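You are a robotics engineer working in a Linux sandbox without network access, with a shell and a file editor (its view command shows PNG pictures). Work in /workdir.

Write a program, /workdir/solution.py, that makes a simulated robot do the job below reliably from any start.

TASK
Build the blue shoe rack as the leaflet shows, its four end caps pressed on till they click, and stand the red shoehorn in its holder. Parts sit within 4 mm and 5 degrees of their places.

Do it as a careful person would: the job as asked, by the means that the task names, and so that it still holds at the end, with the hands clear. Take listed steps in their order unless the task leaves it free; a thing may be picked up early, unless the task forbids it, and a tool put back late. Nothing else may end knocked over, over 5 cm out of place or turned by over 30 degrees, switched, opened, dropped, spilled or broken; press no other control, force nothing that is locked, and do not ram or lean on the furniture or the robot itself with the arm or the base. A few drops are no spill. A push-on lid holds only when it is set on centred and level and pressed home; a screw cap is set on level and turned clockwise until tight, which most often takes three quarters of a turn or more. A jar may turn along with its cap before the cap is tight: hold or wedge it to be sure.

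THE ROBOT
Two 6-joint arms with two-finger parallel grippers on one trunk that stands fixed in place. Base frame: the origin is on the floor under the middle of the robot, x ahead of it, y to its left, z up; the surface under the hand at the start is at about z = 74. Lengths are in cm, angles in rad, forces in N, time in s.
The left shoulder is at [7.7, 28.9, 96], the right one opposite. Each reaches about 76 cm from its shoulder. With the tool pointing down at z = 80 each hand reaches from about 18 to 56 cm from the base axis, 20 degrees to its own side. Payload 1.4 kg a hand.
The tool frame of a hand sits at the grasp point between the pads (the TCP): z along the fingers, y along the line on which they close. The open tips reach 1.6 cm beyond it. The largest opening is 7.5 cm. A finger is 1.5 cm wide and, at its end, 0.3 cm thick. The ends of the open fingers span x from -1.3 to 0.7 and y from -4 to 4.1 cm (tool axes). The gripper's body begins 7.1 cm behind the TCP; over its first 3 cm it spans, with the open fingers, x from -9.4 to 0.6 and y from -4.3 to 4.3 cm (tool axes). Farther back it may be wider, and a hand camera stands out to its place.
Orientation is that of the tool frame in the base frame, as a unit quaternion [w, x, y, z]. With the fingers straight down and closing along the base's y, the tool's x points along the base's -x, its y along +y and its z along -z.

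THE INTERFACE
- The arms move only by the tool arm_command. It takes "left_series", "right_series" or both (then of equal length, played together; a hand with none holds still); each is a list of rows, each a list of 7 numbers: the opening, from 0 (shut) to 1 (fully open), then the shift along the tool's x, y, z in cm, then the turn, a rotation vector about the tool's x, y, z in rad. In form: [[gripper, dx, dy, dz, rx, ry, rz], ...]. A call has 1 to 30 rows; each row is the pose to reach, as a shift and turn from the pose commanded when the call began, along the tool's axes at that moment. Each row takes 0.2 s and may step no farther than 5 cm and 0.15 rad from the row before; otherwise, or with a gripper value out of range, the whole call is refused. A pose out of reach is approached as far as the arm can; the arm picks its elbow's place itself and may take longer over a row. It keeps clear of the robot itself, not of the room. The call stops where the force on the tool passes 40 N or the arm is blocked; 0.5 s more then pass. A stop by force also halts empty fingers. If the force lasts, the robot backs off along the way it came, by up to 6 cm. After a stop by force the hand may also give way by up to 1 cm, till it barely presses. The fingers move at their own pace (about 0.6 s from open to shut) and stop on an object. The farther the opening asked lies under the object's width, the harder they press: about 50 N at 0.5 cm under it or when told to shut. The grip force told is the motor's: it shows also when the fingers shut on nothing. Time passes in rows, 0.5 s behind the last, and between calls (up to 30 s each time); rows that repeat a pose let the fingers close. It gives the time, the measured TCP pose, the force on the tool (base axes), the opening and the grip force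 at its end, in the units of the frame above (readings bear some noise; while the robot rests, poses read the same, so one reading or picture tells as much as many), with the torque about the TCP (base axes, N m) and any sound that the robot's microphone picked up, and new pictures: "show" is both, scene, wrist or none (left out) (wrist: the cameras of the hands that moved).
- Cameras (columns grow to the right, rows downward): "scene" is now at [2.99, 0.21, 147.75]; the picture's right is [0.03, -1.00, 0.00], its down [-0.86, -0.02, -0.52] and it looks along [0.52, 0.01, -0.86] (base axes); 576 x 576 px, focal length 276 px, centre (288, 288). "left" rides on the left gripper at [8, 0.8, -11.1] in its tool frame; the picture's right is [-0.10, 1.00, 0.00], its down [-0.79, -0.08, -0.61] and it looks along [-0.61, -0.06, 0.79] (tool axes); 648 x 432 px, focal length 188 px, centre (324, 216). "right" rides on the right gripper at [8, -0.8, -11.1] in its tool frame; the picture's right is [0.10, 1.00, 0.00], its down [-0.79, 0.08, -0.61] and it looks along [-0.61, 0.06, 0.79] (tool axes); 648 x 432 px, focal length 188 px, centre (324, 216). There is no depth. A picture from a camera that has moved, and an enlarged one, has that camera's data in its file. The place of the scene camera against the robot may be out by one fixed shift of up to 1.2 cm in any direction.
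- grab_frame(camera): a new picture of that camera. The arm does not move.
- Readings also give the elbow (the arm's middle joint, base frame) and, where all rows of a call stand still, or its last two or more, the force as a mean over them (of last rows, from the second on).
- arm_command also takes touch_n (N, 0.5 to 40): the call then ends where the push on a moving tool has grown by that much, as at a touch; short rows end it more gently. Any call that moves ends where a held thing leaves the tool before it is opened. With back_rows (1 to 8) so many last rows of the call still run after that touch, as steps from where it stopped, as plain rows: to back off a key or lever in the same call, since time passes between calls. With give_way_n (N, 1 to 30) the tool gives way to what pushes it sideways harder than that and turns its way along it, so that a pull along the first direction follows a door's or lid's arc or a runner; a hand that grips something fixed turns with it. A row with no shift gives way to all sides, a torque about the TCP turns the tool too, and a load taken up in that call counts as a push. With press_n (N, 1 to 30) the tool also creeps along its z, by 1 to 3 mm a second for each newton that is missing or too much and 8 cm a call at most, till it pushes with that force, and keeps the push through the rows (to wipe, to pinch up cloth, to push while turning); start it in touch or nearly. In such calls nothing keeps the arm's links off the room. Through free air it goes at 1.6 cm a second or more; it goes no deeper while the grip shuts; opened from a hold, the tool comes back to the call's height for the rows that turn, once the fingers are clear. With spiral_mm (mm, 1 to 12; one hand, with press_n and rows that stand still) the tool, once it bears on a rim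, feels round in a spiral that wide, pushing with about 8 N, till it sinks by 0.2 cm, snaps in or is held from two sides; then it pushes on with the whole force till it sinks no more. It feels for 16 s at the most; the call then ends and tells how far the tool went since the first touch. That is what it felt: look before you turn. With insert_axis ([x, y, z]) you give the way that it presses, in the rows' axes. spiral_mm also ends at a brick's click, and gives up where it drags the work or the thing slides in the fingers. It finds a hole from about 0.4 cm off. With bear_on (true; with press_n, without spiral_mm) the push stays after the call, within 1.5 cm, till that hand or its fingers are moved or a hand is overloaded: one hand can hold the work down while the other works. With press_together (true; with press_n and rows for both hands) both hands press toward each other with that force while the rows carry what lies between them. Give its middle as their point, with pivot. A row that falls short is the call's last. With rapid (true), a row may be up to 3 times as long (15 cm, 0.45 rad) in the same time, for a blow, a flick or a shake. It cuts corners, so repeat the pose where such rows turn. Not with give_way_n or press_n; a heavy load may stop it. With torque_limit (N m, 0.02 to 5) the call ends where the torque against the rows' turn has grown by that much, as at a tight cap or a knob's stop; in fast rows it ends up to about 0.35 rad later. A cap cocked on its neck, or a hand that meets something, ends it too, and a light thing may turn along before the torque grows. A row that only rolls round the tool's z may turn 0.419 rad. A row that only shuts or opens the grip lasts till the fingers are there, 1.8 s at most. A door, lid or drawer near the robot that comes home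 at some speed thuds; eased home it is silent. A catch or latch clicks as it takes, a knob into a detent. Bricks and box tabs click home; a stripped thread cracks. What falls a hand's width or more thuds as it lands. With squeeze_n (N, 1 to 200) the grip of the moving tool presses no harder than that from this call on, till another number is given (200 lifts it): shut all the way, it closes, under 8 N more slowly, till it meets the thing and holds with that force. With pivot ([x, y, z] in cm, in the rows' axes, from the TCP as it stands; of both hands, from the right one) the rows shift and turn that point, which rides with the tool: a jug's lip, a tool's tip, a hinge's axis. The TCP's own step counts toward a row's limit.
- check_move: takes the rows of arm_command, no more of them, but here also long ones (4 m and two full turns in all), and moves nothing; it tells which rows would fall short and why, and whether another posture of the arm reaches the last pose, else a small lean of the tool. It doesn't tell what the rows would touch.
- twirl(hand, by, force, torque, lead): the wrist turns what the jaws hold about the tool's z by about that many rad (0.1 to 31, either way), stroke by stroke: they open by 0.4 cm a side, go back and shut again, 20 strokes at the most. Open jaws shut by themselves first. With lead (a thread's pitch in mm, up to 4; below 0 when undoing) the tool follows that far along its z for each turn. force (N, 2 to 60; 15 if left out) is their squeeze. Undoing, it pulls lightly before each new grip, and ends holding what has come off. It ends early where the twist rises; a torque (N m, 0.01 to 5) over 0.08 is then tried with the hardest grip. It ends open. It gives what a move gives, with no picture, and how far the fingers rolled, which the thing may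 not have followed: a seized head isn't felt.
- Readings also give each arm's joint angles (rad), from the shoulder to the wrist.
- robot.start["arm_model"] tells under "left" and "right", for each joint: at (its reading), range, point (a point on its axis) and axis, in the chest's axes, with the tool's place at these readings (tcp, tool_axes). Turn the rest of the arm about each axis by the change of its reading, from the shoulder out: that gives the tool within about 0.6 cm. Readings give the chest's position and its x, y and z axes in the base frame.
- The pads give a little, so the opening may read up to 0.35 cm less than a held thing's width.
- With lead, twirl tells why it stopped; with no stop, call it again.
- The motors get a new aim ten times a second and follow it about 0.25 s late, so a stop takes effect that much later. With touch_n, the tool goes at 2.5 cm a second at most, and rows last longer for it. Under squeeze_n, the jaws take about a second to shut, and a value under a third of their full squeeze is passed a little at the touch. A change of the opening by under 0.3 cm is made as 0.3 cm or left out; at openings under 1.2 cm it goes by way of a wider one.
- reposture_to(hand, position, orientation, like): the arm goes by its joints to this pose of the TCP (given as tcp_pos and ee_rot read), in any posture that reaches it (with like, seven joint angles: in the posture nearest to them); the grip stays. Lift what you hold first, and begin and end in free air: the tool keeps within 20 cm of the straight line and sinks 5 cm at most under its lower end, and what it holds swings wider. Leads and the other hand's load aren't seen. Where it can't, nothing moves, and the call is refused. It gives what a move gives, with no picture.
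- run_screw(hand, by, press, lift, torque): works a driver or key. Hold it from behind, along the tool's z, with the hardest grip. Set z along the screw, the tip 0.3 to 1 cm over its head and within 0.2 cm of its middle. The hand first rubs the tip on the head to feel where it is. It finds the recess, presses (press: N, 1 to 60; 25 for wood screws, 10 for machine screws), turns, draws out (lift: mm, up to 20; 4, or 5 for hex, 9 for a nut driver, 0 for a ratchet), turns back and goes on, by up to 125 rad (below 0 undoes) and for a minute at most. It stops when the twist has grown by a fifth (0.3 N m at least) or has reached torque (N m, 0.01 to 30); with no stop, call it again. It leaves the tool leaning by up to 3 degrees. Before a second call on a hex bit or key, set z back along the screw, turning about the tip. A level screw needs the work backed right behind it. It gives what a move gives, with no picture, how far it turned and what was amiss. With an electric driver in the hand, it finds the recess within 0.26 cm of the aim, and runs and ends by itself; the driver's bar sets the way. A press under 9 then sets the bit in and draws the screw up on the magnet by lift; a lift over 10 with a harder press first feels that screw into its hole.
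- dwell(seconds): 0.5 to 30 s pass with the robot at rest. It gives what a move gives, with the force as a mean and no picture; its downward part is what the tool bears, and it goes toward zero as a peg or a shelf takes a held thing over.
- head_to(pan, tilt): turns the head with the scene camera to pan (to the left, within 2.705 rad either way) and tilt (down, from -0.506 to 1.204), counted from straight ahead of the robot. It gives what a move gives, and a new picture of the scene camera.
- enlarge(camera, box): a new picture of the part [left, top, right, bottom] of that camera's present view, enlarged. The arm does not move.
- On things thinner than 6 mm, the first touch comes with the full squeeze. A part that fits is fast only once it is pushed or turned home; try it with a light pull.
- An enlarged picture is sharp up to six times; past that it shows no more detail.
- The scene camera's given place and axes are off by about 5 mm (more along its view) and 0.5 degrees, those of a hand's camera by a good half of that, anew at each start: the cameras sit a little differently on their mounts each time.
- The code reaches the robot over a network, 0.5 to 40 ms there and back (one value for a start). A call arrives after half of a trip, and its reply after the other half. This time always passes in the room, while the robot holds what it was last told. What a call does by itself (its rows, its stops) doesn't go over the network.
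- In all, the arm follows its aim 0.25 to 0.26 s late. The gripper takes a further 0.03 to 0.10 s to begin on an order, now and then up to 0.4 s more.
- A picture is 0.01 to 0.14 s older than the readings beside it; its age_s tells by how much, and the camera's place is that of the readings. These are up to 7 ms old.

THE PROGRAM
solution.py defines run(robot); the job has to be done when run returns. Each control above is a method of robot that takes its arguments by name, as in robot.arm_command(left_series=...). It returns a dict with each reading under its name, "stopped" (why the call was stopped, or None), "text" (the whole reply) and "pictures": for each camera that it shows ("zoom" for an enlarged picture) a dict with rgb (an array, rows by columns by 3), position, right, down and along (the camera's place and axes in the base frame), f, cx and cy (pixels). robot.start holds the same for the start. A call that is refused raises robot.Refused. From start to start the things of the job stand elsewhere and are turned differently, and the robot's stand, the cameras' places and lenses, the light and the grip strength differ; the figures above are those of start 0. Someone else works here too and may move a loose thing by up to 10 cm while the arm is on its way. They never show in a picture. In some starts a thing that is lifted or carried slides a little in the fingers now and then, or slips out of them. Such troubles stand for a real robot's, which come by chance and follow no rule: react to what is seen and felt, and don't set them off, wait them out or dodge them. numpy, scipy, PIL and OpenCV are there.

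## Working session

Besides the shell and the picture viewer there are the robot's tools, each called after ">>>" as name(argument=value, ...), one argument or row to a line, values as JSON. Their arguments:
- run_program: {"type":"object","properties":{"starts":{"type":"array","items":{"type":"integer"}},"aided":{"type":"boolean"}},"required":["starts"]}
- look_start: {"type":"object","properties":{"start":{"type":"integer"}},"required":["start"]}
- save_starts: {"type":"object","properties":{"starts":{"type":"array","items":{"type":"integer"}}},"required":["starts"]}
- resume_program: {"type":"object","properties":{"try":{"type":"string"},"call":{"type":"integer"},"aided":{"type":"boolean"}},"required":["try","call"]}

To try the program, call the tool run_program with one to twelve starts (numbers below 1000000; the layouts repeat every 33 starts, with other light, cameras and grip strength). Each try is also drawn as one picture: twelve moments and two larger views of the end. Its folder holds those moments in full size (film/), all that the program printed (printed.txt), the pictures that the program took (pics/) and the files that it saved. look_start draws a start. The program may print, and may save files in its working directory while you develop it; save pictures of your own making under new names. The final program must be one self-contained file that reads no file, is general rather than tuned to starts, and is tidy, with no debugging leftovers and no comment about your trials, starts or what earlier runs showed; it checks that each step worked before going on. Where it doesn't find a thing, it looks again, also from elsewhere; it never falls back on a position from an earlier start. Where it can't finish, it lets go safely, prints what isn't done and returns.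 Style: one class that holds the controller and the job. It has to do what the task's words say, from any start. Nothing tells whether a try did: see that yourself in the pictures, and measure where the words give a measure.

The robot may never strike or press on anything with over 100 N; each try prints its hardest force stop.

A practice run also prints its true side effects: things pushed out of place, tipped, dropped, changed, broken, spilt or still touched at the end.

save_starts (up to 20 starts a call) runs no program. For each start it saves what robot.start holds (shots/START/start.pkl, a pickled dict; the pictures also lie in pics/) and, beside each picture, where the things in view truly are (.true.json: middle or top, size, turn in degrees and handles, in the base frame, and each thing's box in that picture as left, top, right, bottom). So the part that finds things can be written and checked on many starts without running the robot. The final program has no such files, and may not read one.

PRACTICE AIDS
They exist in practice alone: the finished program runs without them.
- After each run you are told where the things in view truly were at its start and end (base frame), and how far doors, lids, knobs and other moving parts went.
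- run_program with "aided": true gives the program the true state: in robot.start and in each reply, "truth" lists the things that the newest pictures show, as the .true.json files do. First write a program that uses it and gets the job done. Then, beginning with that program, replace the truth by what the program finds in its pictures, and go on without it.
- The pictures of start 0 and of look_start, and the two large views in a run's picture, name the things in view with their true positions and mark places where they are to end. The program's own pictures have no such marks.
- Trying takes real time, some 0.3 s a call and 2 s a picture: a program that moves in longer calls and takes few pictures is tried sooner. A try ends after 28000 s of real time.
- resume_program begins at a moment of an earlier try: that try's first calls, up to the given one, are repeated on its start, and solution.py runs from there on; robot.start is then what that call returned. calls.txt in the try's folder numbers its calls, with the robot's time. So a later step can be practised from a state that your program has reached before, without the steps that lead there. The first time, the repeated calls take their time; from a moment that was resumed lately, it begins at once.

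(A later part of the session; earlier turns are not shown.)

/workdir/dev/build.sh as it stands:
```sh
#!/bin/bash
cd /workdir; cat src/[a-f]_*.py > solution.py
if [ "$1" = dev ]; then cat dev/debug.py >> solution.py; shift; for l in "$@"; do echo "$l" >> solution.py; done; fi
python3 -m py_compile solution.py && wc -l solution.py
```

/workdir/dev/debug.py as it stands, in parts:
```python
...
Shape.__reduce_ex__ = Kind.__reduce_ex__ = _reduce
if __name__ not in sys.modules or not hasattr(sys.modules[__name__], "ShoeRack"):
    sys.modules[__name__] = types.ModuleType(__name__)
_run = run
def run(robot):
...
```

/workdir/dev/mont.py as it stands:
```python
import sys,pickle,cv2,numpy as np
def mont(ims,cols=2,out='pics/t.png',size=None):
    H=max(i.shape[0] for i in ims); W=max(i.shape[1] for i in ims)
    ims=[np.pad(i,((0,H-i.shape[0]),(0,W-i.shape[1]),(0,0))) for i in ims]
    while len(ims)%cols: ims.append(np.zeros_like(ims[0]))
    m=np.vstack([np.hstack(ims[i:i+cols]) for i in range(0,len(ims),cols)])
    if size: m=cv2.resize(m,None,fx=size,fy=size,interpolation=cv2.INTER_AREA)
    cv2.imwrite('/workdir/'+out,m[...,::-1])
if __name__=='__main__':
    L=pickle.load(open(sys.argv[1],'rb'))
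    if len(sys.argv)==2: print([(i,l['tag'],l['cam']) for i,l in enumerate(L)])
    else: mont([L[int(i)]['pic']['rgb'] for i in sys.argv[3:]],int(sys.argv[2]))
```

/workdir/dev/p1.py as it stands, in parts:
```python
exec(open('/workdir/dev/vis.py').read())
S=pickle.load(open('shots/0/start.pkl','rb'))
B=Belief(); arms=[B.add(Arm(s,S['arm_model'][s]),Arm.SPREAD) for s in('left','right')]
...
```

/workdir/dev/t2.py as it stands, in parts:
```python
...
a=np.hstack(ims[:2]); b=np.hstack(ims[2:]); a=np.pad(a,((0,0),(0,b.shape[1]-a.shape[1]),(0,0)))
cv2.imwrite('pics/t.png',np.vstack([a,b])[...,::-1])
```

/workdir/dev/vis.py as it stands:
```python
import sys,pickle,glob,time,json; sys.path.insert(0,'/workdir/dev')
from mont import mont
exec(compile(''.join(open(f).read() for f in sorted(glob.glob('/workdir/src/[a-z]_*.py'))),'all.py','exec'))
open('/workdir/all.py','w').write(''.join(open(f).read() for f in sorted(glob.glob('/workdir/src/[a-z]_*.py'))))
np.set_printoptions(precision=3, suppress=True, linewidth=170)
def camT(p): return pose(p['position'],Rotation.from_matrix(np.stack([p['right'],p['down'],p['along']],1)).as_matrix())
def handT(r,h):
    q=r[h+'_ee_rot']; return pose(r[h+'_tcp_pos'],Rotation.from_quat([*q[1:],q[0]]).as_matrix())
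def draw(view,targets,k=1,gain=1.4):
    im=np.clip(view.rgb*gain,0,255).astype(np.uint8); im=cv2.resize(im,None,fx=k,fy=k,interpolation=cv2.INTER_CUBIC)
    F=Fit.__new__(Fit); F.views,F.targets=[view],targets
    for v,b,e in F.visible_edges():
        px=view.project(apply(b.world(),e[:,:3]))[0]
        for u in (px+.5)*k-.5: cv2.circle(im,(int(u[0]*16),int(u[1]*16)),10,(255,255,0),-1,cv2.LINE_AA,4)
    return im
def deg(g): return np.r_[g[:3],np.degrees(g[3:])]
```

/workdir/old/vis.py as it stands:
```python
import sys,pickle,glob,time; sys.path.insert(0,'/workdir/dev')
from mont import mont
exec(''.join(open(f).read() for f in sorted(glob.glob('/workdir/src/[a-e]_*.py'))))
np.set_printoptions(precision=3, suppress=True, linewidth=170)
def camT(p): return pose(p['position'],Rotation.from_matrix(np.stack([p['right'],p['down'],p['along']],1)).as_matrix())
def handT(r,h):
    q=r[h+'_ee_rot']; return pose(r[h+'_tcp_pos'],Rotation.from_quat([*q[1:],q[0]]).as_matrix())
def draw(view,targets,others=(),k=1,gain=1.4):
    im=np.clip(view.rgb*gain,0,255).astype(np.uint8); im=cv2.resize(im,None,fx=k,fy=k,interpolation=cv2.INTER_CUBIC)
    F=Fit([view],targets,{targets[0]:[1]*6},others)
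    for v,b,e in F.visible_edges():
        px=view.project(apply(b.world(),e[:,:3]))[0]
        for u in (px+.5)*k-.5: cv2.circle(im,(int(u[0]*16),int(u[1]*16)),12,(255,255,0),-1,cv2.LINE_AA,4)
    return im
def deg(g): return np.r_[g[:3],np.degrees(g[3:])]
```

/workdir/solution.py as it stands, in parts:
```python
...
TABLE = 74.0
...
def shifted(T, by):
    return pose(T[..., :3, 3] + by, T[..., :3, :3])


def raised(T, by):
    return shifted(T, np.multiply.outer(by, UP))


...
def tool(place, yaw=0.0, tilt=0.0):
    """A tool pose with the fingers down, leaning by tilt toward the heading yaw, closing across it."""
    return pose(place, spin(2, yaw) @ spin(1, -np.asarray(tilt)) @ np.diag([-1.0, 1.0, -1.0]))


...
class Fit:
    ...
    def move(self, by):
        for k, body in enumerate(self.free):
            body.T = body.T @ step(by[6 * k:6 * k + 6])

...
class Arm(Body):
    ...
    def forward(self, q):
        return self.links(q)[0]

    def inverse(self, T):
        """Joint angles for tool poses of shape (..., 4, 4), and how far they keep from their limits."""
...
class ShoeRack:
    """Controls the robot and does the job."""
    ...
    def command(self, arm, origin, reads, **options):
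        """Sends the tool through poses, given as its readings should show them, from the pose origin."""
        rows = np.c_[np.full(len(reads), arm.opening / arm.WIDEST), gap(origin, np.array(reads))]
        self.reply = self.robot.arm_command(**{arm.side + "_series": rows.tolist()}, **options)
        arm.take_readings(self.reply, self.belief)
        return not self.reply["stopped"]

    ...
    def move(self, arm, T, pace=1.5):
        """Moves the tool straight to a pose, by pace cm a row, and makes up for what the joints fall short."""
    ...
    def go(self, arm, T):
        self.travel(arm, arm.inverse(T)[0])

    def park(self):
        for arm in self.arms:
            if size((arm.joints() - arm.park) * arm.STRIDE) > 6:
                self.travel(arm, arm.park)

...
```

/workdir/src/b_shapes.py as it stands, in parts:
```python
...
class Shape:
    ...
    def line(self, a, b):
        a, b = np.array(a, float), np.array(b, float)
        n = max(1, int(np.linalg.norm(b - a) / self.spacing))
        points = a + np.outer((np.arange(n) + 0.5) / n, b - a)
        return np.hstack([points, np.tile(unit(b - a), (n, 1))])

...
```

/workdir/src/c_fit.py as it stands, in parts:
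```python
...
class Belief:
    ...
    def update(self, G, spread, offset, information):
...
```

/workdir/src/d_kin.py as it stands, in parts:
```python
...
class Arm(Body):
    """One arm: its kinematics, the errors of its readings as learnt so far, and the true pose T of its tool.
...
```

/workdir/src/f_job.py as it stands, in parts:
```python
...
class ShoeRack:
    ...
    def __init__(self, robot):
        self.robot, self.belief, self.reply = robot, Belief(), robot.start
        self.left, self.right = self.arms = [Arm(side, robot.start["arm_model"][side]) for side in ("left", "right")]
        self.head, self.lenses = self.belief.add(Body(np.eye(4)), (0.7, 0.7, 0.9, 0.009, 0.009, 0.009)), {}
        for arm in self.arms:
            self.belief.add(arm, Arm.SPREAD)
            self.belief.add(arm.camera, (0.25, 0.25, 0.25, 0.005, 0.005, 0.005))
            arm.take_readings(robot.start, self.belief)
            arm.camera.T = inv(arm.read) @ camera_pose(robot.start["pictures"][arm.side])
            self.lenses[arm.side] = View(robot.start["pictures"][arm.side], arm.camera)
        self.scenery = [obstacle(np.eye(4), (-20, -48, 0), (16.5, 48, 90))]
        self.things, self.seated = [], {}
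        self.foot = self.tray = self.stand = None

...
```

>>> run_program(
  starts=[8],
  aided=true,
)

```text
start 8: the program crashed; ended at 0 s after 0 calls; force stops 0; side effects: none; picture: runs/010_start8/film.png
truly, at the start (base frame, cm): blue rack foot middle [55.9, 8.8, 75.8], turned -88.0 degrees; steel rail middle [49.0, 52.3, 76.0], turned -5.0 degrees; steel rail middle [48.7, 49.2, 76.0], turned -5.0 degrees; steel rail middle [48.5, 46.1, 76.0], turned -5.0 degrees; steel rail middle [48.2, 43.0, 76.0], turned -5.0 degrees; steel rail middle [48.0, 40.0, 76.0], turned -5.0 degrees; steel rail middle [47.7, 36.9, 76.0], turned -5.0 degrees; steel rail middle [47.5, 33.8, 76.0], turned -5.0 degrees; steel rail middle [47.2, 30.7, 76.0], turned -5.0 degrees; grey rack post middle [59.2, -25.6, 84.1], turned -85.0 degrees; grey rack post middle [63.9, -25.2, 84.1], turned -85.0 degrees; grey rack post middle [68.5, -24.7, 84.1], turned -85.0 degrees; grey rack post middle [73.2, -24.3, 84.1], turned -85.0 degrees; blue side frame middle [50.2, -10.7, 75.3], turned -88.0 degrees; blue side frame middle [50.9, -15.6, 75.3], turned 92.0 degrees; red shoehorn middle [54.6, -26.5, 82.1], turned -85.0 degrees
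truly, at the end (base frame, cm): blue rack foot middle [55.9, 8.8, 75.8], turned -88.0 degrees; steel rail middle [49.0, 52.3, 76.0], turned -5.0 degrees; steel rail middle [48.7, 49.2, 76.0], turned -5.0 degrees; steel rail middle [48.5, 46.1, 76.0], turned -5.0 degrees; steel rail middle [48.2, 43.0, 76.0], turned -5.0 degrees; steel rail middle [48.0, 40.0, 76.0], turned -5.0 degrees; steel rail middle [47.7, 36.9, 76.0], turned -5.0 degrees; steel rail middle [47.5, 33.8, 76.0], turned -5.0 degrees; steel rail middle [47.2, 30.7, 76.0], turned -5.0 degrees; grey rack post middle [59.2, -25.6, 84.1], turned -85.0 degrees; grey rack post middle [63.9, -25.2, 84.1], turned -85.0 degrees; grey rack post middle [68.5, -24.7, 84.1], turned -85.0 degrees; grey rack post middle [73.2, -24.3, 84.1], turned -85.0 degrees; blue side frame middle [50.2, -10.7, 75.3], turned -88.0 degrees; blue side frame middle [50.9, -15.6, 75.3], turned 92.0 degrees; red shoehorn middle [54.6, -26.5, 82.1], turned -85.0 degrees
Traceback (most recent call last):
  File "solution.py", line 1567, in run
    sys.modules[__name__].__dict__.update(globals())
    ~~~~~~~~~~~^^^^^^^^^^
KeyError: '<run_path>'
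```

```bash
cd /workdir && python3 - <<'EOF'
s=open('dev/debug.py').read()
s=s.replace('''if __name__ not in sys.modules or not hasattr(sys.modules[__name__], "ShoeRack"):
    sys.modules[__name__] = types.ModuleType(__name__)
''','')
s=s.replace('''    sys.modules[__name__].__dict__.update(globals())
''','''    sys.modules[__name__] = types.ModuleType(__name__); sys.modules[__name__].__dict__.update(globals())
''')
open('dev/debug.py','w').write(s)
EOF
dev/build.sh dev; wc -l src/*
```

```text
1569 solution.py
  109 src/a_geom.py
  161 src/b_shapes.py
  323 src/c_fit.py
  152 src/d_kin.py
   69 src/e_find.py
  149 src/e_plan.py
  492 src/f_job.py
 1455 total
```

>>> run_program(
  starts=[8],
  aided=true,
)

```text
start 8: the program ran to its end; ended at 789 s after 768 calls; force stops 3, the hardest at 41 N; side effects: rack rail is still touched; rack rail is still touched; picture: runs/011_start8/film.png
truly, at the start (base frame, cm): blue rack foot middle [55.9, 8.8, 75.8], turned -88.0 degrees; steel rail middle [49.0, 52.3, 76.0], turned -5.0 degrees; steel rail middle [48.7, 49.2, 76.0], turned -5.0 degrees; steel rail middle [48.5, 46.1, 76.0], turned -5.0 degrees; steel rail middle [48.2, 43.0, 76.0], turned -5.0 degrees; steel rail middle [48.0, 40.0, 76.0], turned -5.0 degrees; steel rail middle [47.7, 36.9, 76.0], turned -5.0 degrees; steel rail middle [47.5, 33.8, 76.0], turned -5.0 degrees; steel rail middle [47.2, 30.7, 76.0], turned -5.0 degrees; grey rack post middle [59.2, -25.6, 84.1], turned -85.0 degrees; grey rack post middle [63.9, -25.2, 84.1], turned -85.0 degrees; grey rack post middle [68.5, -24.7, 84.1], turned -85.0 degrees; grey rack post middle [73.2, -24.3, 84.1], turned -85.0 degrees; blue side frame middle [50.2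, -10.7, 75.3], turned -88.0 degrees; blue side frame middle [50.9, -15.6, 75.3], turned 92.0 degrees; red shoehorn middle [54.6, -26.5, 82.1], turned -85.0 degrees
truly, at the end (base frame, cm): blue rack foot middle [39.9, 3.8, 75.8], turned -58.0 degrees; steel rail middle [49.0, 52.4, 76.0], turned -5.0 degrees; steel rail middle [44.3, 8.0, 76.9], turned -58.0 degrees; steel rail middle [37.8, 3.5, 76.9], turned 122.0 degrees; steel rail middle [41.1, 5.7, 76.9], turned -58.0 degrees; steel rail middle [37.7, 3.6, 78.2], turned -58.0 degrees; grey rack post middle [59.2, -25.6, 84.1], turned -85.0 degrees; grey rack post middle [63.9, -25.2, 84.1], turned -85.0 degrees; grey rack post middle [68.5, -24.7, 84.1], turned -85.0 degrees; grey rack post middle [73.2, -24.3, 84.1], turned -85.0 degrees; blue side frame middle [25.8, -28.1, 75.3], turned 179.0 degrees; blue side frame middle [50.9, -15.6, 75.3], turned 92.0 degrees; red shoehorn middle [54.6, -26.5, 82.1], turned -85.0 degrees; blue end cap middle [34.5, -17.0, 75.0], turned -12.0 degrees; blue end cap middle [36.3, -24.0, 75.0], turned 8.0 degrees; blue end cap middle [62.0, -33.2, 75.0], turned -72.0 degrees
Setback: the rail would not go into its seat
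Setback: the rail and its seat are not to be seen
Setback: the rail would not go into its seat
Setback: the rail would not go into its seat
Not finished: the rail would not go into its seat
```

```bash
cd /workdir; wc runs/011_start8/log.txt; head -135 runs/011_start8/log.txt | cut -c1-190
```

```text
  340  4602 26386 runs/011_start8/log.txt
    0 survey  c0
    0  path left 2 to (36.0 31.0 114.0|h-0 t54 l-0) gaps [2.5 2.5]
    0  path right 2 to (36.0 -31.0 114.0|h0 t54 l0) gaps [2.5 2.5]
    1  obs#1 OK fing 1.00/75 fing 1.00/73 moved 0.50 0.50 
    1  obs#2 OK fing 1.00/73 fing 1.00/68 moved 0.18 0.21 
    2   obs#3 OK FOOT 0.95/1450 moved 0.63  | FOOT err [ 0.66  0.23 -0.08]
    2  find FOOT(56.5 10.0 74.0|-88)  => True
    2   obs#4 OK TRAY 0.82/809 moved 0.49 
    3  find TRAY(48.7 41.5 74.0|175)  => True
    4   obs#5 OK STAND 0.98/252 HORN 0.71/140 POST 0.99/139 moved 0.25  | HORN err [ 0.79  0.04 -0.02]
    4  find STAND(64.6 -25.1 74.0|5)  => True
    5   obs#6 OK FRAME 0.78/429 moved 0.35  | FRAME err [ 0.82  0.02 -0.  ]
    5  find FRAME(51.7 -15.6 74.0|-88)  None => True
    6   obs#7 OK FRAME 0.79/375 moved 0.66  | FRAME err [ 0.86  0.03 -0.  ]
    6  find FRAME(51.1 -10.7 74.0|92)  None => True
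    6   obs#8 OK CAP 0.92/172 moved 0.30 
    6  find CAP(58.8 -37.7 74.0|-0)  None => True
    7   obs#9 OK CAP 0.91/172 moved 0.40 
    7  find CAP(37.2 -24.0 74.0|0)  None => True
    7   obs#10 OK CAP 0.85/172 moved 0.25 
    7  find CAP(35.4 -17.1 74.0|-0)  None => True
    7  find CAP(0.0 0.0 0.0|0)  None => False
    7  overlook left  c24
    7   path left 2 to (40.2 15.7 99.0|h-23 t17 l0) gaps [2.5 2.5]
    8  obs#11 OK FOOT 0.95/1297 TRAY 0.84/462 FRAME 0.93/316 moved 1.73  | FOOT err [ 0.66 -0.05 -0.08]
    8  overlook left  c27
    8   path left 2 to (37.0 38.3 99.0|h15 t17 l-0) gaps [2.5 2.5]
    8  obs#12 OK TRAY 0.79/752 FOOT 0.91/1357 FRAME 0.97/161 moved 1.60  | FOOT err [-0.26  0.27 -0.08]
    8  overlook right  c30
    8   path left 2 to (36.0 31.0 114.0|h-0 t54 l-0) gaps [2.5 2.5]
    8   path right 2 to (35.2 -7.0 99.0|h38 t17 l0) gaps [2.5 2.5]
    9  obs#13 OK FOOT 0.87/1245 STAND 0.95/244 FRAME 0.96/427 moved 0.91  | FOOT err [-0.26  0.27 -0.08]
    9  overlook right  c35
    9   path right 2 to (46.1 -26.4 99.0|h5 t17 l0) gaps [2.5 2.5]
   10  obs#14 OK STAND 0.95/210 FOOT 0.90/1382 FRAME 0.91/374 moved 0.86  | FOOT err [-0.42  0.22 -0.08]
   10 place_foot  c37
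   13  stopover FRAME(49.9 -10.5 74.0|93)   => 1.12 Plan(0.4 right FRAME@(49.7 -10.5 76.2|h3 t10 l0) ->(25.0 -28.0 74.0|0))
   13  lay_down Plan(0.4 right FRAME@(49.7 -10.5 76.2|h3 t10 l0) ->(25.0 -28.0 74.0|0)) c37
   13   pick Plan(0.4 right FRAME@(49.7 -10.5 76.2|h3 t10 l0) ->(25.0 -28.0 74.0|0)) c37
   13    path right 2 to (48.8 -10.5 81.1|h3 t10 l0) gaps [2.5  2.44]
   14    obs#15 OK FRAME 0.91/298 moved 0.47  | FRAME err [-0.36  0.35 -0.  ]
   14    obs#16 OK FRAME 0.88/233 moved 0.13  | FRAME err [-0.4   0.32 -0.  ]
   14    fingers 0 -> 2.54 F [-5.8 -2.5  0.9]
   14   obs#17 OK FRAME 0.86/220 moved 0.06  | FRAME err [-0.27  0.24  0.11]
   14   path right 3 to (25.0 -27.9 82.2|h-90 t10 l-1) gaps [2.5 2.5]
   14   obs#18 OK FRAME 0.91/220 moved 0.02  | FRAME err [-0.29 -0.07  0.07]
   14   let_go right None c63
   14    fingers 3.59 -> 3.64 F [-0.4 -1.4  0. ]
   14   obs#19 OK FRAME 0.99/289 moved 0.49  | FRAME err [-0.55  0.16 -0.  ]
   15  lay_down Plan(1.3 right FOOT@(48.1 -3.9 76.5|h3 t20 l0) ->(38.0 5.0 74.0|-57)) c68
   15   pick Plan(1.3 right FOOT@(48.1 -3.9 76.5|h3 t20 l0) ->(38.0 5.0 74.0|-57)) c68
   15    path right 2 to (46.4 -4.0 81.2|h3 t20 l0) gaps [2.5  2.09]
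   15    obs#20 OK FOOT 0.95/1160 moved 0.28  | FOOT err [-0.62  0.35 -0.08]
   15    obs#21 OK FOOT 0.88/932 moved 0.49  | FOOT err [-0.55  0.3  -0.08]
   15    fingers 0 -> 2.59 F [-9.5 -4.6 22.4]
   15   obs#22 OK FOOT 0.86/936 moved 0.20  | FOOT err [-0.6   0.5   0.39]
   15   path right 2 to (38.0 -11.1 83.4|h33 t19 l0) gaps [2.5 2.5]
   16   obs#23 OK FOOT 0.86/936 moved 0.03  | FOOT err [-0.48  0.18  0.29]
   16   let_go right None c93
   16    fingers 3.59 -> 3.58 F [-3.  -1.2  1.8]
   16   obs#24 OK FOOT 0.89/1169 moved 0.31  | FOOT err [-0.63  0.14 -0.08]
   16 fit_part rail (0.0 6.0 2.8|0) c98
   16  pick Plan(0.1 left RAIL@(47.9 49.3 76.6|h-4 t0 l0) ->(42.9 8.4 76.8|-57)) c98
   16   path right 2 to (36.0 -31.0 114.0|h0 t54 l0) gaps [2.5 2.5]
   16   path left 2 to (47.9 49.3 81.6|h-4 t0 l0) gaps [2.5 2.5]
   17   obs#25 OK TRAY 0.86/545 moved 0.81 
   17   obs#26 OK TRAY 0.91/574 moved 0.16 
   17   obs#27 OK TRAY 0.92/396 moved 0.24 
   17   fingers 0 -> 1.19 F [7.4 2.8 4.4]
   17  insert left (0.0 6.0 2.8|0) c119
   17   path left 3 to (43.0 8.3 80.8|h-57 t0 l0) gaps [2.29 2.  ]
   19   obs#28 OK FOOT 0.90/1508 RAIL 0.95/282 moved 0.38  | FOOT err [-0.42  0.05 -0.08] | RAIL err [-0.4   0.15 -0.18]
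   19   miss RAIL(43.0 8.6 79.9|122) (43.1 8.3 78.4|-57) => 1.70
   19   obs#29 OK FOOT 0.89/1433 RAIL 0.97/264 moved 0.11  | FOOT err [-0.42  0.05 -0.08] | RAIL err [-0.39  0.15 -0.18]
   19   miss RAIL(43.3 8.3 78.4|17) (43.1 8.3 78.4|-57) => 0.26
   19   obs#30 OK FOOT 0.89/1483 RAIL 0.92/282 moved 0.09  | FOOT err [-0.42  0.05 -0.08] | RAIL err [-0.37  0.11 -0.17]
   19   miss RAIL(43.0 8.3 78.3|-125) (43.1 8.3 78.4|-57) => 0.09
   19   lower False short [ 0.09 -0.08  0.32] F [-1.   1.5 -2.4] -> [-6.3  5.2  1.6]
   20   obs#31 OK FOOT 0.90/1455 RAIL 0.94/282 moved 0.05  | FOOT err [-0.42  0.05 -0.08] | RAIL err [-0.38  0.11 -0.27]
   20   miss RAIL(43.0 8.3 79.1|-64) (43.1 8.3 78.4|-57) => 0.89
   21   obs#32 OK FOOT 0.89/1478 RAIL 0.95/272 moved 0.12  | FOOT err [-0.42  0.05 -0.08] | RAIL err [-0.39  0.2  -0.29]
   21   miss RAIL(43.2 8.2 78.4|-41) (43.1 8.3 78.4|-57) => 0.20
   21   obs#33 OK FOOT 0.87/1512 RAIL 0.96/282 moved 0.06  | FOOT err [-0.41  0.05 -0.08] | RAIL err [-0.44  0.13 -0.23]
   21   miss RAIL(43.0 8.3 78.3|145) (43.1 8.3 78.4|-57) => 0.19
   21   obs#34 OK FOOT 0.88/1495 RAIL 0.94/285 moved 0.07  | FOOT err [-0.41  0.05 -0.08] | RAIL err [-0.4   0.19 -0.27]
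   21   miss RAIL(43.1 8.3 78.5|-150) (43.1 8.3 78.4|-57) => 0.15
   21   obs#35 OK FOOT 0.89/1490 RAIL 0.96/273 moved 0.06  | FOOT err [-0.41  0.04 -0.08] | RAIL err [-0.35  0.09 -0.2 ]
   21   miss RAIL(43.0 8.3 78.3|-45) (43.1 8.3 78.4|-57) => 0.11
   21   lower True short [-0.03  0.18  0.21] F [ 3.2 -2.2 -0.2] -> [-6.5  4.1  1. ]
   21   lower False short [-0.09  0.12  0.31] F [-6.5  4.1  1. ] -> [ 3.1 -2.9  9. ]
   22   obs#36 OK FOOT 0.90/1442 RAIL 0.96/282 moved 0.11  | FOOT err [-0.41  0.04 -0.08] | RAIL err [-0.38  0.16 -0.28]
   22   miss RAIL(43.1 8.4 79.0|120) (43.1 8.3 78.4|-57) => 1.19
   23   obs#37 OK FOOT 0.90/1489 RAIL 0.97/284 moved 0.09  | FOOT err [-0.42  0.05 -0.08] | RAIL err [-0.34  0.18 -0.24]
   23   miss RAIL(43.1 8.3 78.5|-120) (43.1 8.3 78.4|-57) => 0.14
   23   obs#38 OK FOOT 0.90/1446 RAIL 0.96/287 moved 0.06  | FOOT err [-0.42  0.04 -0.08] | RAIL err [-0.4   0.14 -0.24]
   23   miss RAIL(43.3 8.1 78.5|-46) (43.1 8.3 78.4|-57) => 0.36
   23   obs#39 OK FOOT 0.89/1496 RAIL 0.96/278 moved 0.05  | FOOT err [-0.42  0.04 -0.08] | RAIL err [-0.38  0.2  -0.32]
   23   miss RAIL(43.0 8.4 78.5|159) (43.1 8.3 78.4|-57) => 0.17
   23   obs#40 OK FOOT 0.88/1482 RAIL 0.97/275 moved 0.05  | FOOT err [-0.42  0.04 -0.08] | RAIL err [-0.37  0.15 -0.29]
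   23   miss RAIL(43.1 8.4 78.3|26) (43.1 8.3 78.4|-57) => 0.16
   23   lower True short [ 0.01 -0.02  0.15] F [-3.3  2.7  0.4] -> [-6.5  3.7  0.2]
   23   lower True short [-0.06  0.14  0.12] F [-6.5  3.7  0.2] -> [-0.8  0.8  1.3]
   23  let_go left FOOT(38.1 5.0 74.0|-57) c210
   23   fingers 2.3 -> 2.29 F [-4.6  2.2  1.6]
   25  obs#41 OK FOOT 0.85/1874 RAIL 0.93/415 moved 0.03  | FOOT err [-0.41  0.04 -0.08] | RAIL err [-0.42  0.17 -0.16]
   25  miss RAIL(43.0 8.5 76.7|123) (43.1 8.3 76.8|-57) => 0.21
   25 fit_part rail (0.0 2.0 2.8|0) c217
   26  pick Plan(0.1 left RAIL@(47.5 43.4 76.6|h-4 t0 l0) ->(39.7 6.1 76.8|-57)) c217
   26   path left 2 to (47.5 43.4 81.6|h-4 t0 l0) gaps [2.5 2.5]
   26   obs#42 OK TRAY 0.82/557 moved 0.15 
   26   obs#43 OK TRAY 0.65/492 moved 0.13 
   26   fingers 0 -> 1.19 F [8.  2.4 0.1]
   26  insert left (0.0 2.0 2.8|0) c231
   26   path left 3 to (39.7 6.2 80.4|h-57 t0 l0) gaps [2.09 2.  ]
   28   obs#44 OK FOOT 0.86/1633 RAIL 0.94/239 moved 0.15  | FOOT err [-0.41  0.04 -0.08] | RAIL err [-0.4   0.08 -0.2 ]
   28   miss RAIL(39.9 6.2 80.5|-8) (39.7 6.1 78.4|-57) => 2.19
   28   obs#45 OK FOOT 0.82/1509 RAIL 0.87/239 moved 0.05  | FOOT err [-0.41  0.04 -0.08] | RAIL err [-0.41  0.14 -0.18]
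   28   miss RAIL(39.9 6.0 78.4|18) (39.7 6.1 78.4|-57) => 0.19
   28   obs#46 OK FOOT 0.83/1517 RAIL 0.88/243 moved 0.09  | FOOT err [-0.4   0.04 -0.08] | RAIL err [-0.41  0.08 -0.15]
   28   miss RAIL(39.5 6.3 78.2|155) (39.8 6.1 78.4|-57) => 0.46
   28   obs#47 OK FOOT 0.83/1508 RAIL 0.88/241 moved 0.05  | FOOT err [-0.39  0.04 -0.08] | RAIL err [-0.43  0.07 -0.19]
   28   miss RAIL(39.9 6.0 78.5|-43) (39.8 6.1 78.4|-57) => 0.26
   28   obs#48 OK FOOT 0.82/1513 RAIL 0.89/241 moved 0.07  | FOOT err [-0.39  0.03 -0.08] | RAIL err [-0.44  0.15 -0.13]
   28   miss RAIL(39.8 6.1 78.5|19) (39.8 6.1 78.4|-57) => 0.10
   29   lower False short [ 0.12 -0.07  0.42] F [ 5.6 -3.3 -2. ] -> [-1.4  0.4  1.6]
   30   obs#49 OK FOOT 0.84/1556 RAIL 0.93/239 moved 0.06  | FOOT err [-0.39  0.03 -0.08] | RAIL err [-0.39  0.08 -0.25]
   30   miss RAIL(39.8 6.1 79.3|-53) (39.8 6.1 78.4|-57) => 0.89
   30   obs#50 OK FOOT 0.82/1514 RAIL 0.89/240 moved 0.05  | FOOT err [-0.39  0.03 -0.08] | RAIL err [-0.38  0.12 -0.14]
   30   miss RAIL(39.7 6.1 78.3|144) (39.8 6.1 78.4|-57) => 0.15
   30   obs#51 OK FOOT 0.81/1524 RAIL 0.88/240 moved 0.05  | FOOT err [-0.38  0.03 -0.08] | RAIL err [-0.4   0.09 -0.17]
   30   miss RAIL(39.8 6.2 78.3|14) (39.8 6.1 78.4|-57) => 0.12
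   30   lower False short [ 0.09 -0.13  0.54] F [ 0.1  0.1 -3.7] -> [0.1 0.1 1.5]
   31   obs#52 OK FOOT 0.83/1557 RAIL 0.87/240 moved 0.02  | FOOT err [-0.39  0.03 -0.08] | RAIL err [-0.46  0.17 -0.12]
   31   miss RAIL(39.5 6.3 79.3|-103) (39.8 6.1 78.4|-57) => 0.96
   31   obs#53 OK FOOT 0.81/1512 RAIL 0.87/242 moved 0.06  | FOOT err [-0.39  0.03 -0.08] | RAIL err [-0.41  0.13 -0.15]
```

```bash
cd /workdir && python3 -c "
import pickle
L=pickle.load(open('runs/009_start8/log.pkl','rb')); r=L[0]['read']
print({k:v for k,v in r.items() if k.startswith('right')})"
cat > dev/x1.py <<'EOF'
import pickle
def run(robot):
    job=ShoeRack(robot); log=[]
    for arm in job.arms: job.move(arm, raised(arm.T, max(0, TABLE + 30 - arm.T[2, 3])), 3)
    job.park()
    for arm,T in ((job.left,tool((43,8,100),-1.0,0)),(job.right,tool((42,0,102),0.6,0.4))):
        job.go(arm,T)
        q0=arm.inverse(arm.read)[0]; cmd=arm.forward(q0)
        def to(q,hold=2,tag=''):
            nonlocal cmd
            T=arm.forward(q); job.command(arm,cmd,[T]*(1+hold)); cmd=T
            log.append((arm.side,tag,q,np.delete(job.reply[arm.side+'_joint angles'],2),arm.read,arm.force,job.reply['t']))
        stair=[1,2,3,4,5,6,6,5,4,3,2,1,0,-1,-2,-3,-4,-5,-6,-6,-5,-4,-3,-2,-1,0]
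        for k in stair: to(q0+k*0.002*np.array([1,1,1,1.5,1.5,2]),tag='all')
        for k in stair: to(q0+k*0.002*np.array([1,-1,1,-1.5,1.5,-2]),hold=0,tag='alt')
        for k in (10,10,10,10,0,0,0,0,-3,-3,-3,0,0,0): to(q0+k*0.002*np.array([1,1,1,1.5,1.5,2]),hold=2,tag='jump')
        job.park()
    pickle.dump(log,open('x.pkl','wb'))
EOF
cat src/[a-f]_*.py dev/x1.py > solution.py
```

```text
{'right_tcp_pos': [30.48, -36.98, 100.38], 'right_ee_rot': [0.062, 0.188, 0.977, 0.074], 'right_contact_force': [3.0, 15.6, -1.8], 'right_torque': [-0.33, -0.01, 0.26], 'right_gripper_width': 7.45, 'right_grasp_force': 0.1, 'right_joint angles': [-0.387, 0.012, 0.0, 1.717, 1.318, 1.401, 0.0], 'right_elbow': [8.11, -30.89, 122.4], "right joints allow a turn about the tool's z of": [2.094, -2.094]}
```

>>> run_program(
  starts=[8],
  aided=true,
)

```text
start 8: the program ran to its end; ended at 197 s after 157 calls; force stops 0; side effects: none; picture: runs/012_start8/film.png
truly, at the start (base frame, cm): blue rack foot middle [55.9, 8.8, 75.8], turned -88.0 degrees; steel rail middle [49.0, 52.3, 76.0], turned -5.0 degrees; steel rail middle [48.7, 49.2, 76.0], turned -5.0 degrees; steel rail middle [48.5, 46.1, 76.0], turned -5.0 degrees; steel rail middle [48.2, 43.0, 76.0], turned -5.0 degrees; steel rail middle [48.0, 40.0, 76.0], turned -5.0 degrees; steel rail middle [47.7, 36.9, 76.0], turned -5.0 degrees; steel rail middle [47.5, 33.8, 76.0], turned -5.0 degrees; steel rail middle [47.2, 30.7, 76.0], turned -5.0 degrees; grey rack post middle [59.2, -25.6, 84.1], turned -85.0 degrees; grey rack post middle [63.9, -25.2, 84.1], turned -85.0 degrees; grey rack post middle [68.5, -24.7, 84.1], turned -85.0 degrees; grey rack post middle [73.2, -24.3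, 84.1], turned -85.0 degrees; blue side frame middle [50.2, -10.7, 75.3], turned -88.0 degrees; blue side frame middle [50.9, -15.6, 75.3], turned 92.0 degrees; red shoehorn middle [54.6, -26.5, 82.1], turned -85.0 degrees
truly, at the end (base frame, cm): blue rack foot middle [55.9, 8.8, 75.8], turned -88.0 degrees; steel rail middle [49.0, 52.3, 76.0], turned -5.0 degrees; steel rail middle [48.7, 49.2, 76.0], turned -5.0 degrees; steel rail middle [48.5, 46.1, 76.0], turned -5.0 degrees; steel rail middle [48.2, 43.0, 76.0], turned -5.0 degrees; steel rail middle [48.0, 40.0, 76.0], turned -5.0 degrees; steel rail middle [47.7, 36.9, 76.0], turned -5.0 degrees; steel rail middle [47.5, 33.8, 76.0], turned -5.0 degrees; steel rail middle [47.2, 30.7, 76.0], turned -5.0 degrees; grey rack post middle [59.2, -25.6, 84.1], turned -85.0 degrees; grey rack post middle [63.9, -25.2, 84.1], turned -85.0 degrees; grey rack post middle [68.5, -24.7, 84.1], turned -85.0 degrees; grey rack post middle [73.2, -24.3, 84.1], turned -85.0 degrees; blue side frame middle [50.2, -10.7, 75.3], turned -88.0 degrees; blue side frame middle [50.9, -15.6, 75.3], turned 92.0 degrees; red shoehorn middle [54.6, -26.5, 82.1], turned -85.0 degrees
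```

```bash
cd /workdir && python3 - <<'EOF'
exec(open('dev/vis.py').read())
L=pickle.load(open('runs/012_start8/x.pkl','rb'))
im=np.full((1000,1500,3),255,np.uint8)
for a,side in enumerate(('left','right')):
    R=[l for l in L if l[0]==side]; qc=np.array([l[2] for l in R]); qm=np.array([l[3] for l in R]); q0=qc[25]
    for j in range(6):
        x0,y0=a*750+10,j*165+105
        f=lambda k,v:(int(x0+k*11),int(y0-v*2500))
        cv2.line(im,f(0,0),f(66,0),(200,200,200),1)
        cv2.polylines(im,[np.array([f(k,v) for k,v in enumerate(qc[:,j]-q0[j])])],False,(0,0,255),1)
        for k,v in enumerate(qm[:,j]-q0[j]): cv2.circle(im,f(k,v),2,(255,0,0),-1)
        cv2.putText(im,f'{side} j{j+1}',(x0,y0-60),0,.5,(0,0,0))
    print(side,'t',R[0][6],R[1][6],R[30][6]-R[29][6])
    print(np.round((qc-qm)[[5,6,18,19,25,52,53,55,56,59,60,62,63,65]]*1000).astype(int).T)
cv2.imwrite('pics/t.png',im[...,::-1])
EOF
```

```text
left t 37.4 38.5 0.7000000000000028
[[  0   0  -3  -3   1   1   1   1  -3  -3   0   0  -1  -1]
 [ 18  18  -6  -6   0  27  27  27   0   0  -4  -4   2   2]
 [-46 -46   1   1  -4 -59 -59 -59  -1  -1   0   0 -11  -9]
 [ 15  15 -14 -14  -1  24  24  24   1   1  -6  -6   1   1]
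 [ -1  -1 -16 -16  -1   1   1   1 -19 -19 -16 -16  -8  -8]
 [ 19  19   1   1  14  19  19  19  -1  -1  -1  -1  11  11]]
right t 123.7 124.8 0.6999999999999886
[[ -1  -1  -7  -7   0   0   0   0   0   0  -5  -5   0   0]
 [ -6  -6 -19 -19  -9  -5  -5  -5 -11 -11 -15 -15 -11 -11]
 [ 11  11  22  22  15  14  14  14   6   6  18  18  17  17]
 [ -9  -9 -33 -33 -16  -7  -7  -7 -22 -22 -29 -29 -20 -20]
 [  4   4 -16 -16   2   4   4   4  -9  -9 -13 -13  -4  -4]
 [  1   1 -18 -18   1  -1  -1  -1 -13 -13 -16 -16  -4  -4]]
```

View /workdir/pics/t.png

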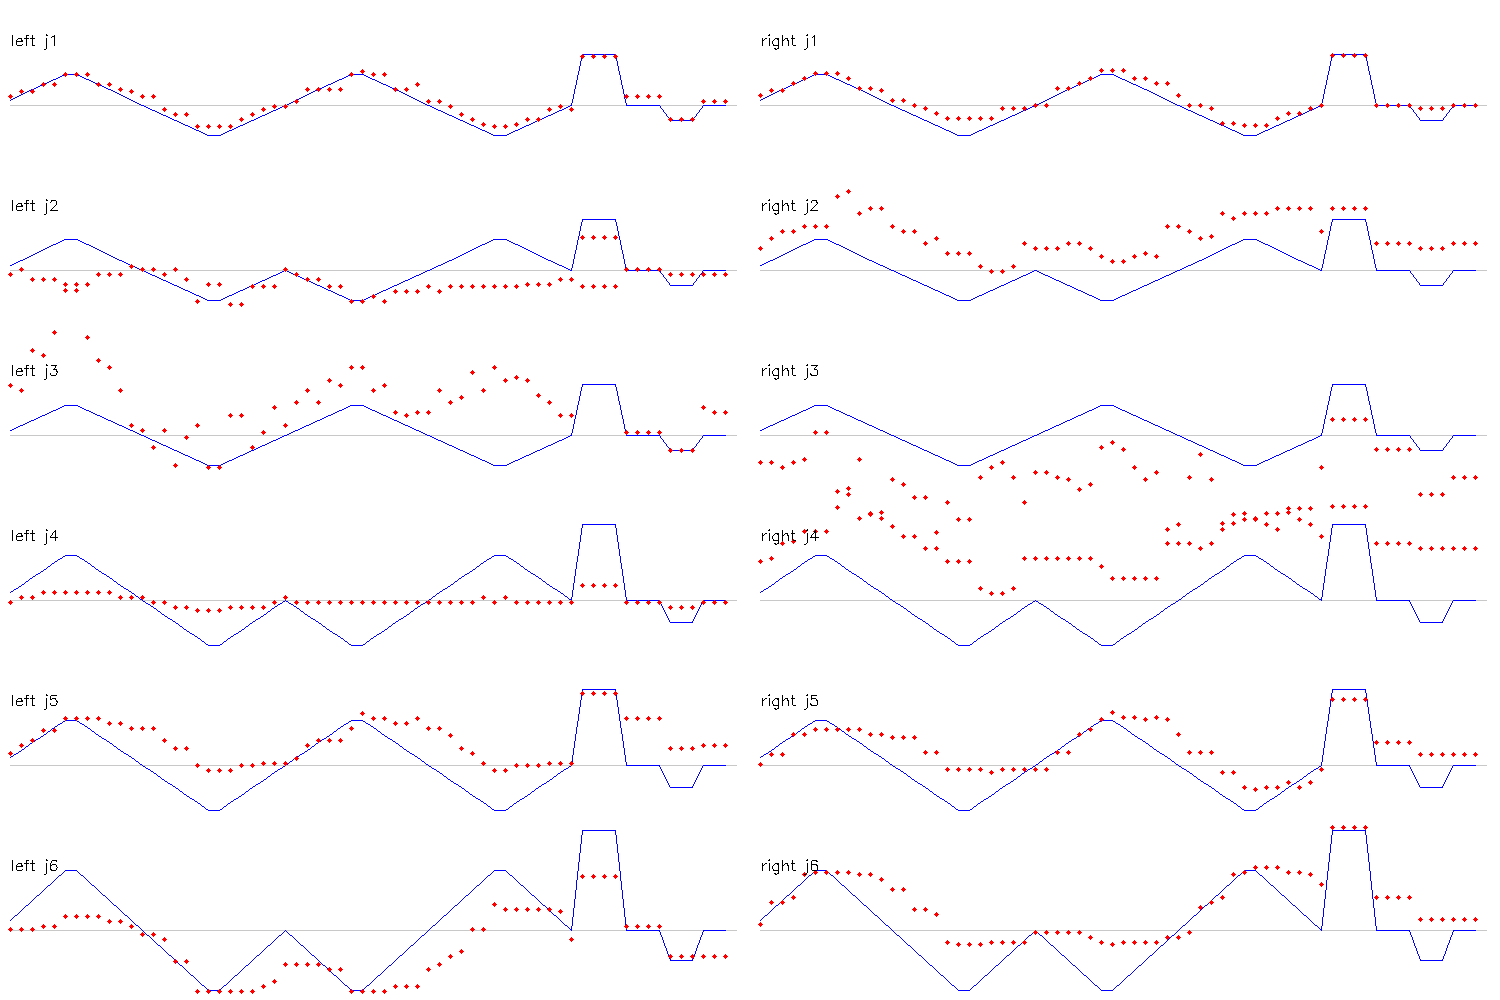

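```bash
cd /workdir && cat > dev/x1p.py <<'EOF'
exec(open('dev/vis.py').read())
L=pickle.load(open(sys.argv[1],'rb'))
S=pickle.load(open('shots/0/start.pkl','rb'))
im=np.full((900,1500,3),255,np.uint8)
for a,side in enumerate(('left','right')):
    arm=Arm(side,S['arm_model'][side])
    R=[l for l in L if l[0]==side]; C=np.array([l[2] if l[2].shape==(4,4) else arm.forward(l[2]) for l in R]); M=np.array([l[4] for l in R])
    f6=lambda T:np.c_[T[:,:3,3]-C[0,:3,3],Rotation.from_matrix(T[:,:3,:3]@C[0,:3,:3].T).as_rotvec()*17]
    c,m=f6(C),f6(M); dx=730/len(c)
    for j in range(6):
        x0,y0=a*750+10,j*145+85
        f=lambda k,v:(int(x0+k*dx),int(y0-v*float(sys.argv[2])))
        cv2.line(im,f(0,0),f(len(c),0),(200,200,200),1); cv2.line(im,f(0,0),f(0,.5),(0,0,0),2)
        cv2.polylines(im,[np.array([f(k,v) for k,v in enumerate(c[:,j])])],False,(0,0,255),1)
        for k,v in enumerate(m[:,j]): cv2.circle(im,f(k,v),2,(255,0,0),-1)
        cv2.putText(im,f'{side} '+'x y z rx*17 ry*17 rz*17'.split()[j],(x0,y0-50),0,.5,(0,0,0))
    print(side,R[0][3],(m-c).std(0))
cv2.imwrite('pics/t.png',im[...,::-1])
EOF
python3 dev/x1p.py runs/012_start8/x.pkl 50
```

```text
left [ 0.405  0.55   0.782  1.48   1.564 -0.305] [0.153 0.072 0.16  0.088 0.158 0.132]
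right [0.7   0.63  0.84  1.257 1.616 0.073] [0.126 0.107 0.203 0.128 0.147 0.122]
```

View /workdir/pics/t.png

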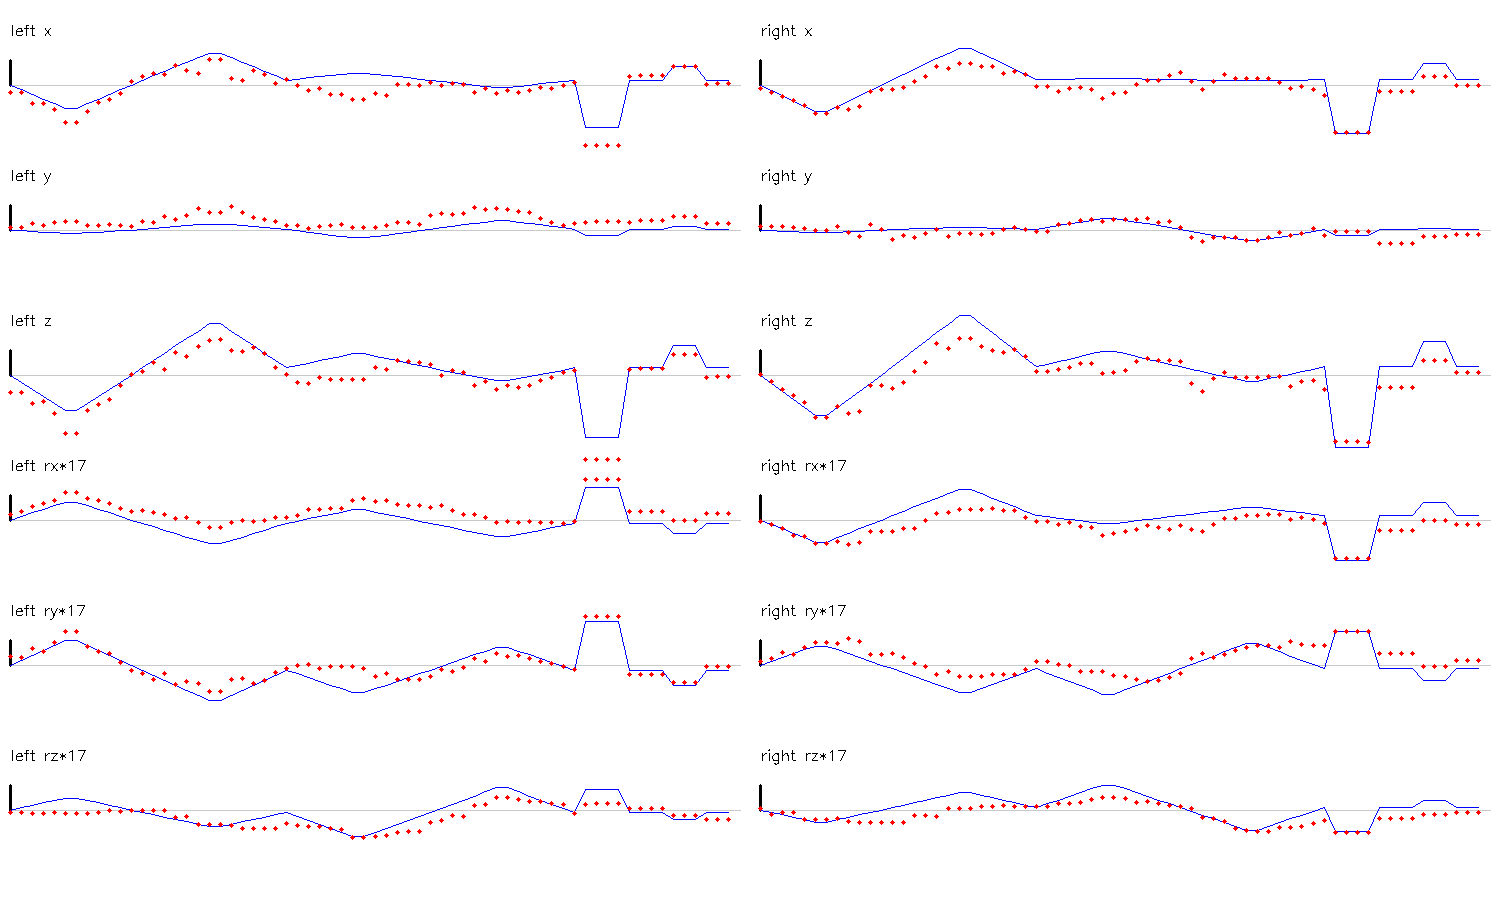

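```bash
cd /workdir && cat > dev/x1.py <<'EOF'
import pickle
def run(robot):
    job=ShoeRack(robot); log=[]; rng=np.random.default_rng(1)
    for arm in job.arms: job.move(arm, raised(arm.T, max(0, TABLE + 30 - arm.T[2, 3])), 3)
    job.park()
    for arm,T in ((job.left,tool((41,6,83),-1.0,0)),(job.right,tool((42,0,93),0.6,0.4))):
        job.go(arm,T)
        T0=cmd=arm.read
        def to(Ts,tag=''):
            nonlocal cmd
            job.command(arm,cmd,Ts); cmd=Ts[-1]
            log.append((arm.side,tag,cmd,np.delete(job.reply[arm.side+'_joint angles'],2),arm.read,arm.force,job.reply['t']))
        for k in range(20): to([raised(T0,-0.1*k)]*3,'z')
        for k in range(5):
            to([raised(T0,2)]*3,'up'); to([raised(T0,2-.5*j) for j in (1,2,3,4,4,4)],'rep')
        amp=np.array([.005,.005,.007,.02,.014,.014])
        for k in range(10):
            T=shifted(T0,rng.normal(0,.2,3)); q=arm.inverse(T)[0]
            to([arm.forward(q+amp*(1-j/24)*(1 if j//2%2 else -1)) for j in range(24)]+[T],'dither')
        for k in range(10):
            T=shifted(T0,rng.normal(0,.2,3)); q=arm.inverse(T)[0]
            to([arm.forward(q+1.5*amp*(1-j/16)*(1 if j%2 else -1)) for j in range(16)]+[T],'fast')
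        for k in range(10):
            T=shifted(T0,rng.normal(0,.2,3)); to([T]*3,'plain')
        job.park()
    pickle.dump(log,open('x.pkl','wb'))
EOF
cat src/[a-f]_*.py dev/x1.py > solution.py
```

```text
(no output)
```

>>> run_program(
  starts=[8],
  aided=true,
)

```text
start 8: the program ran to its end; ended at 347 s after 144 calls; force stops 0; side effects: none; picture: runs/013_start8/film.png
truly, at the start (base frame, cm): blue rack foot middle [55.9, 8.8, 75.8], turned -88.0 degrees; steel rail middle [49.0, 52.3, 76.0], turned -5.0 degrees; steel rail middle [48.7, 49.2, 76.0], turned -5.0 degrees; steel rail middle [48.5, 46.1, 76.0], turned -5.0 degrees; steel rail middle [48.2, 43.0, 76.0], turned -5.0 degrees; steel rail middle [48.0, 40.0, 76.0], turned -5.0 degrees; steel rail middle [47.7, 36.9, 76.0], turned -5.0 degrees; steel rail middle [47.5, 33.8, 76.0], turned -5.0 degrees; steel rail middle [47.2, 30.7, 76.0], turned -5.0 degrees; grey rack post middle [59.2, -25.6, 84.1], turned -85.0 degrees; grey rack post middle [63.9, -25.2, 84.1], turned -85.0 degrees; grey rack post middle [68.5, -24.7, 84.1], turned -85.0 degrees; grey rack post middle [73.2, -24.3, 84.1], turned -85.0 degrees; blue side frame middle [50.2, -10.7, 75.3], turned -88.0 degrees; blue side frame middle [50.9, -15.6, 75.3], turned 92.0 degrees; red shoehorn middle [54.6, -26.5, 82.1], turned -85.0 degrees
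truly, at the end (base frame, cm): blue rack foot middle [55.9, 8.8, 75.8], turned -88.0 degrees; steel rail middle [49.0, 52.3, 76.0], turned -5.0 degrees; steel rail middle [48.7, 49.2, 76.0], turned -5.0 degrees; steel rail middle [48.5, 46.1, 76.0], turned -5.0 degrees; steel rail middle [48.2, 43.0, 76.0], turned -5.0 degrees; steel rail middle [48.0, 40.0, 76.0], turned -5.0 degrees; steel rail middle [47.7, 36.9, 76.0], turned -5.0 degrees; steel rail middle [47.5, 33.8, 76.0], turned -5.0 degrees; steel rail middle [47.2, 30.7, 76.0], turned -5.0 degrees; grey rack post middle [59.2, -25.6, 84.1], turned -85.0 degrees; grey rack post middle [63.9, -25.2, 84.1], turned -85.0 degrees; grey rack post middle [68.5, -24.7, 84.1], turned -85.0 degrees; grey rack post middle [73.2, -24.3, 84.1], turned -85.0 degrees; blue side frame middle [50.2, -10.7, 75.3], turned -88.0 degrees; blue side frame middle [50.9, -15.6, 75.3], turned 92.0 degrees; red shoehorn middle [54.6, -26.5, 82.1], turned -85.0 degrees
```

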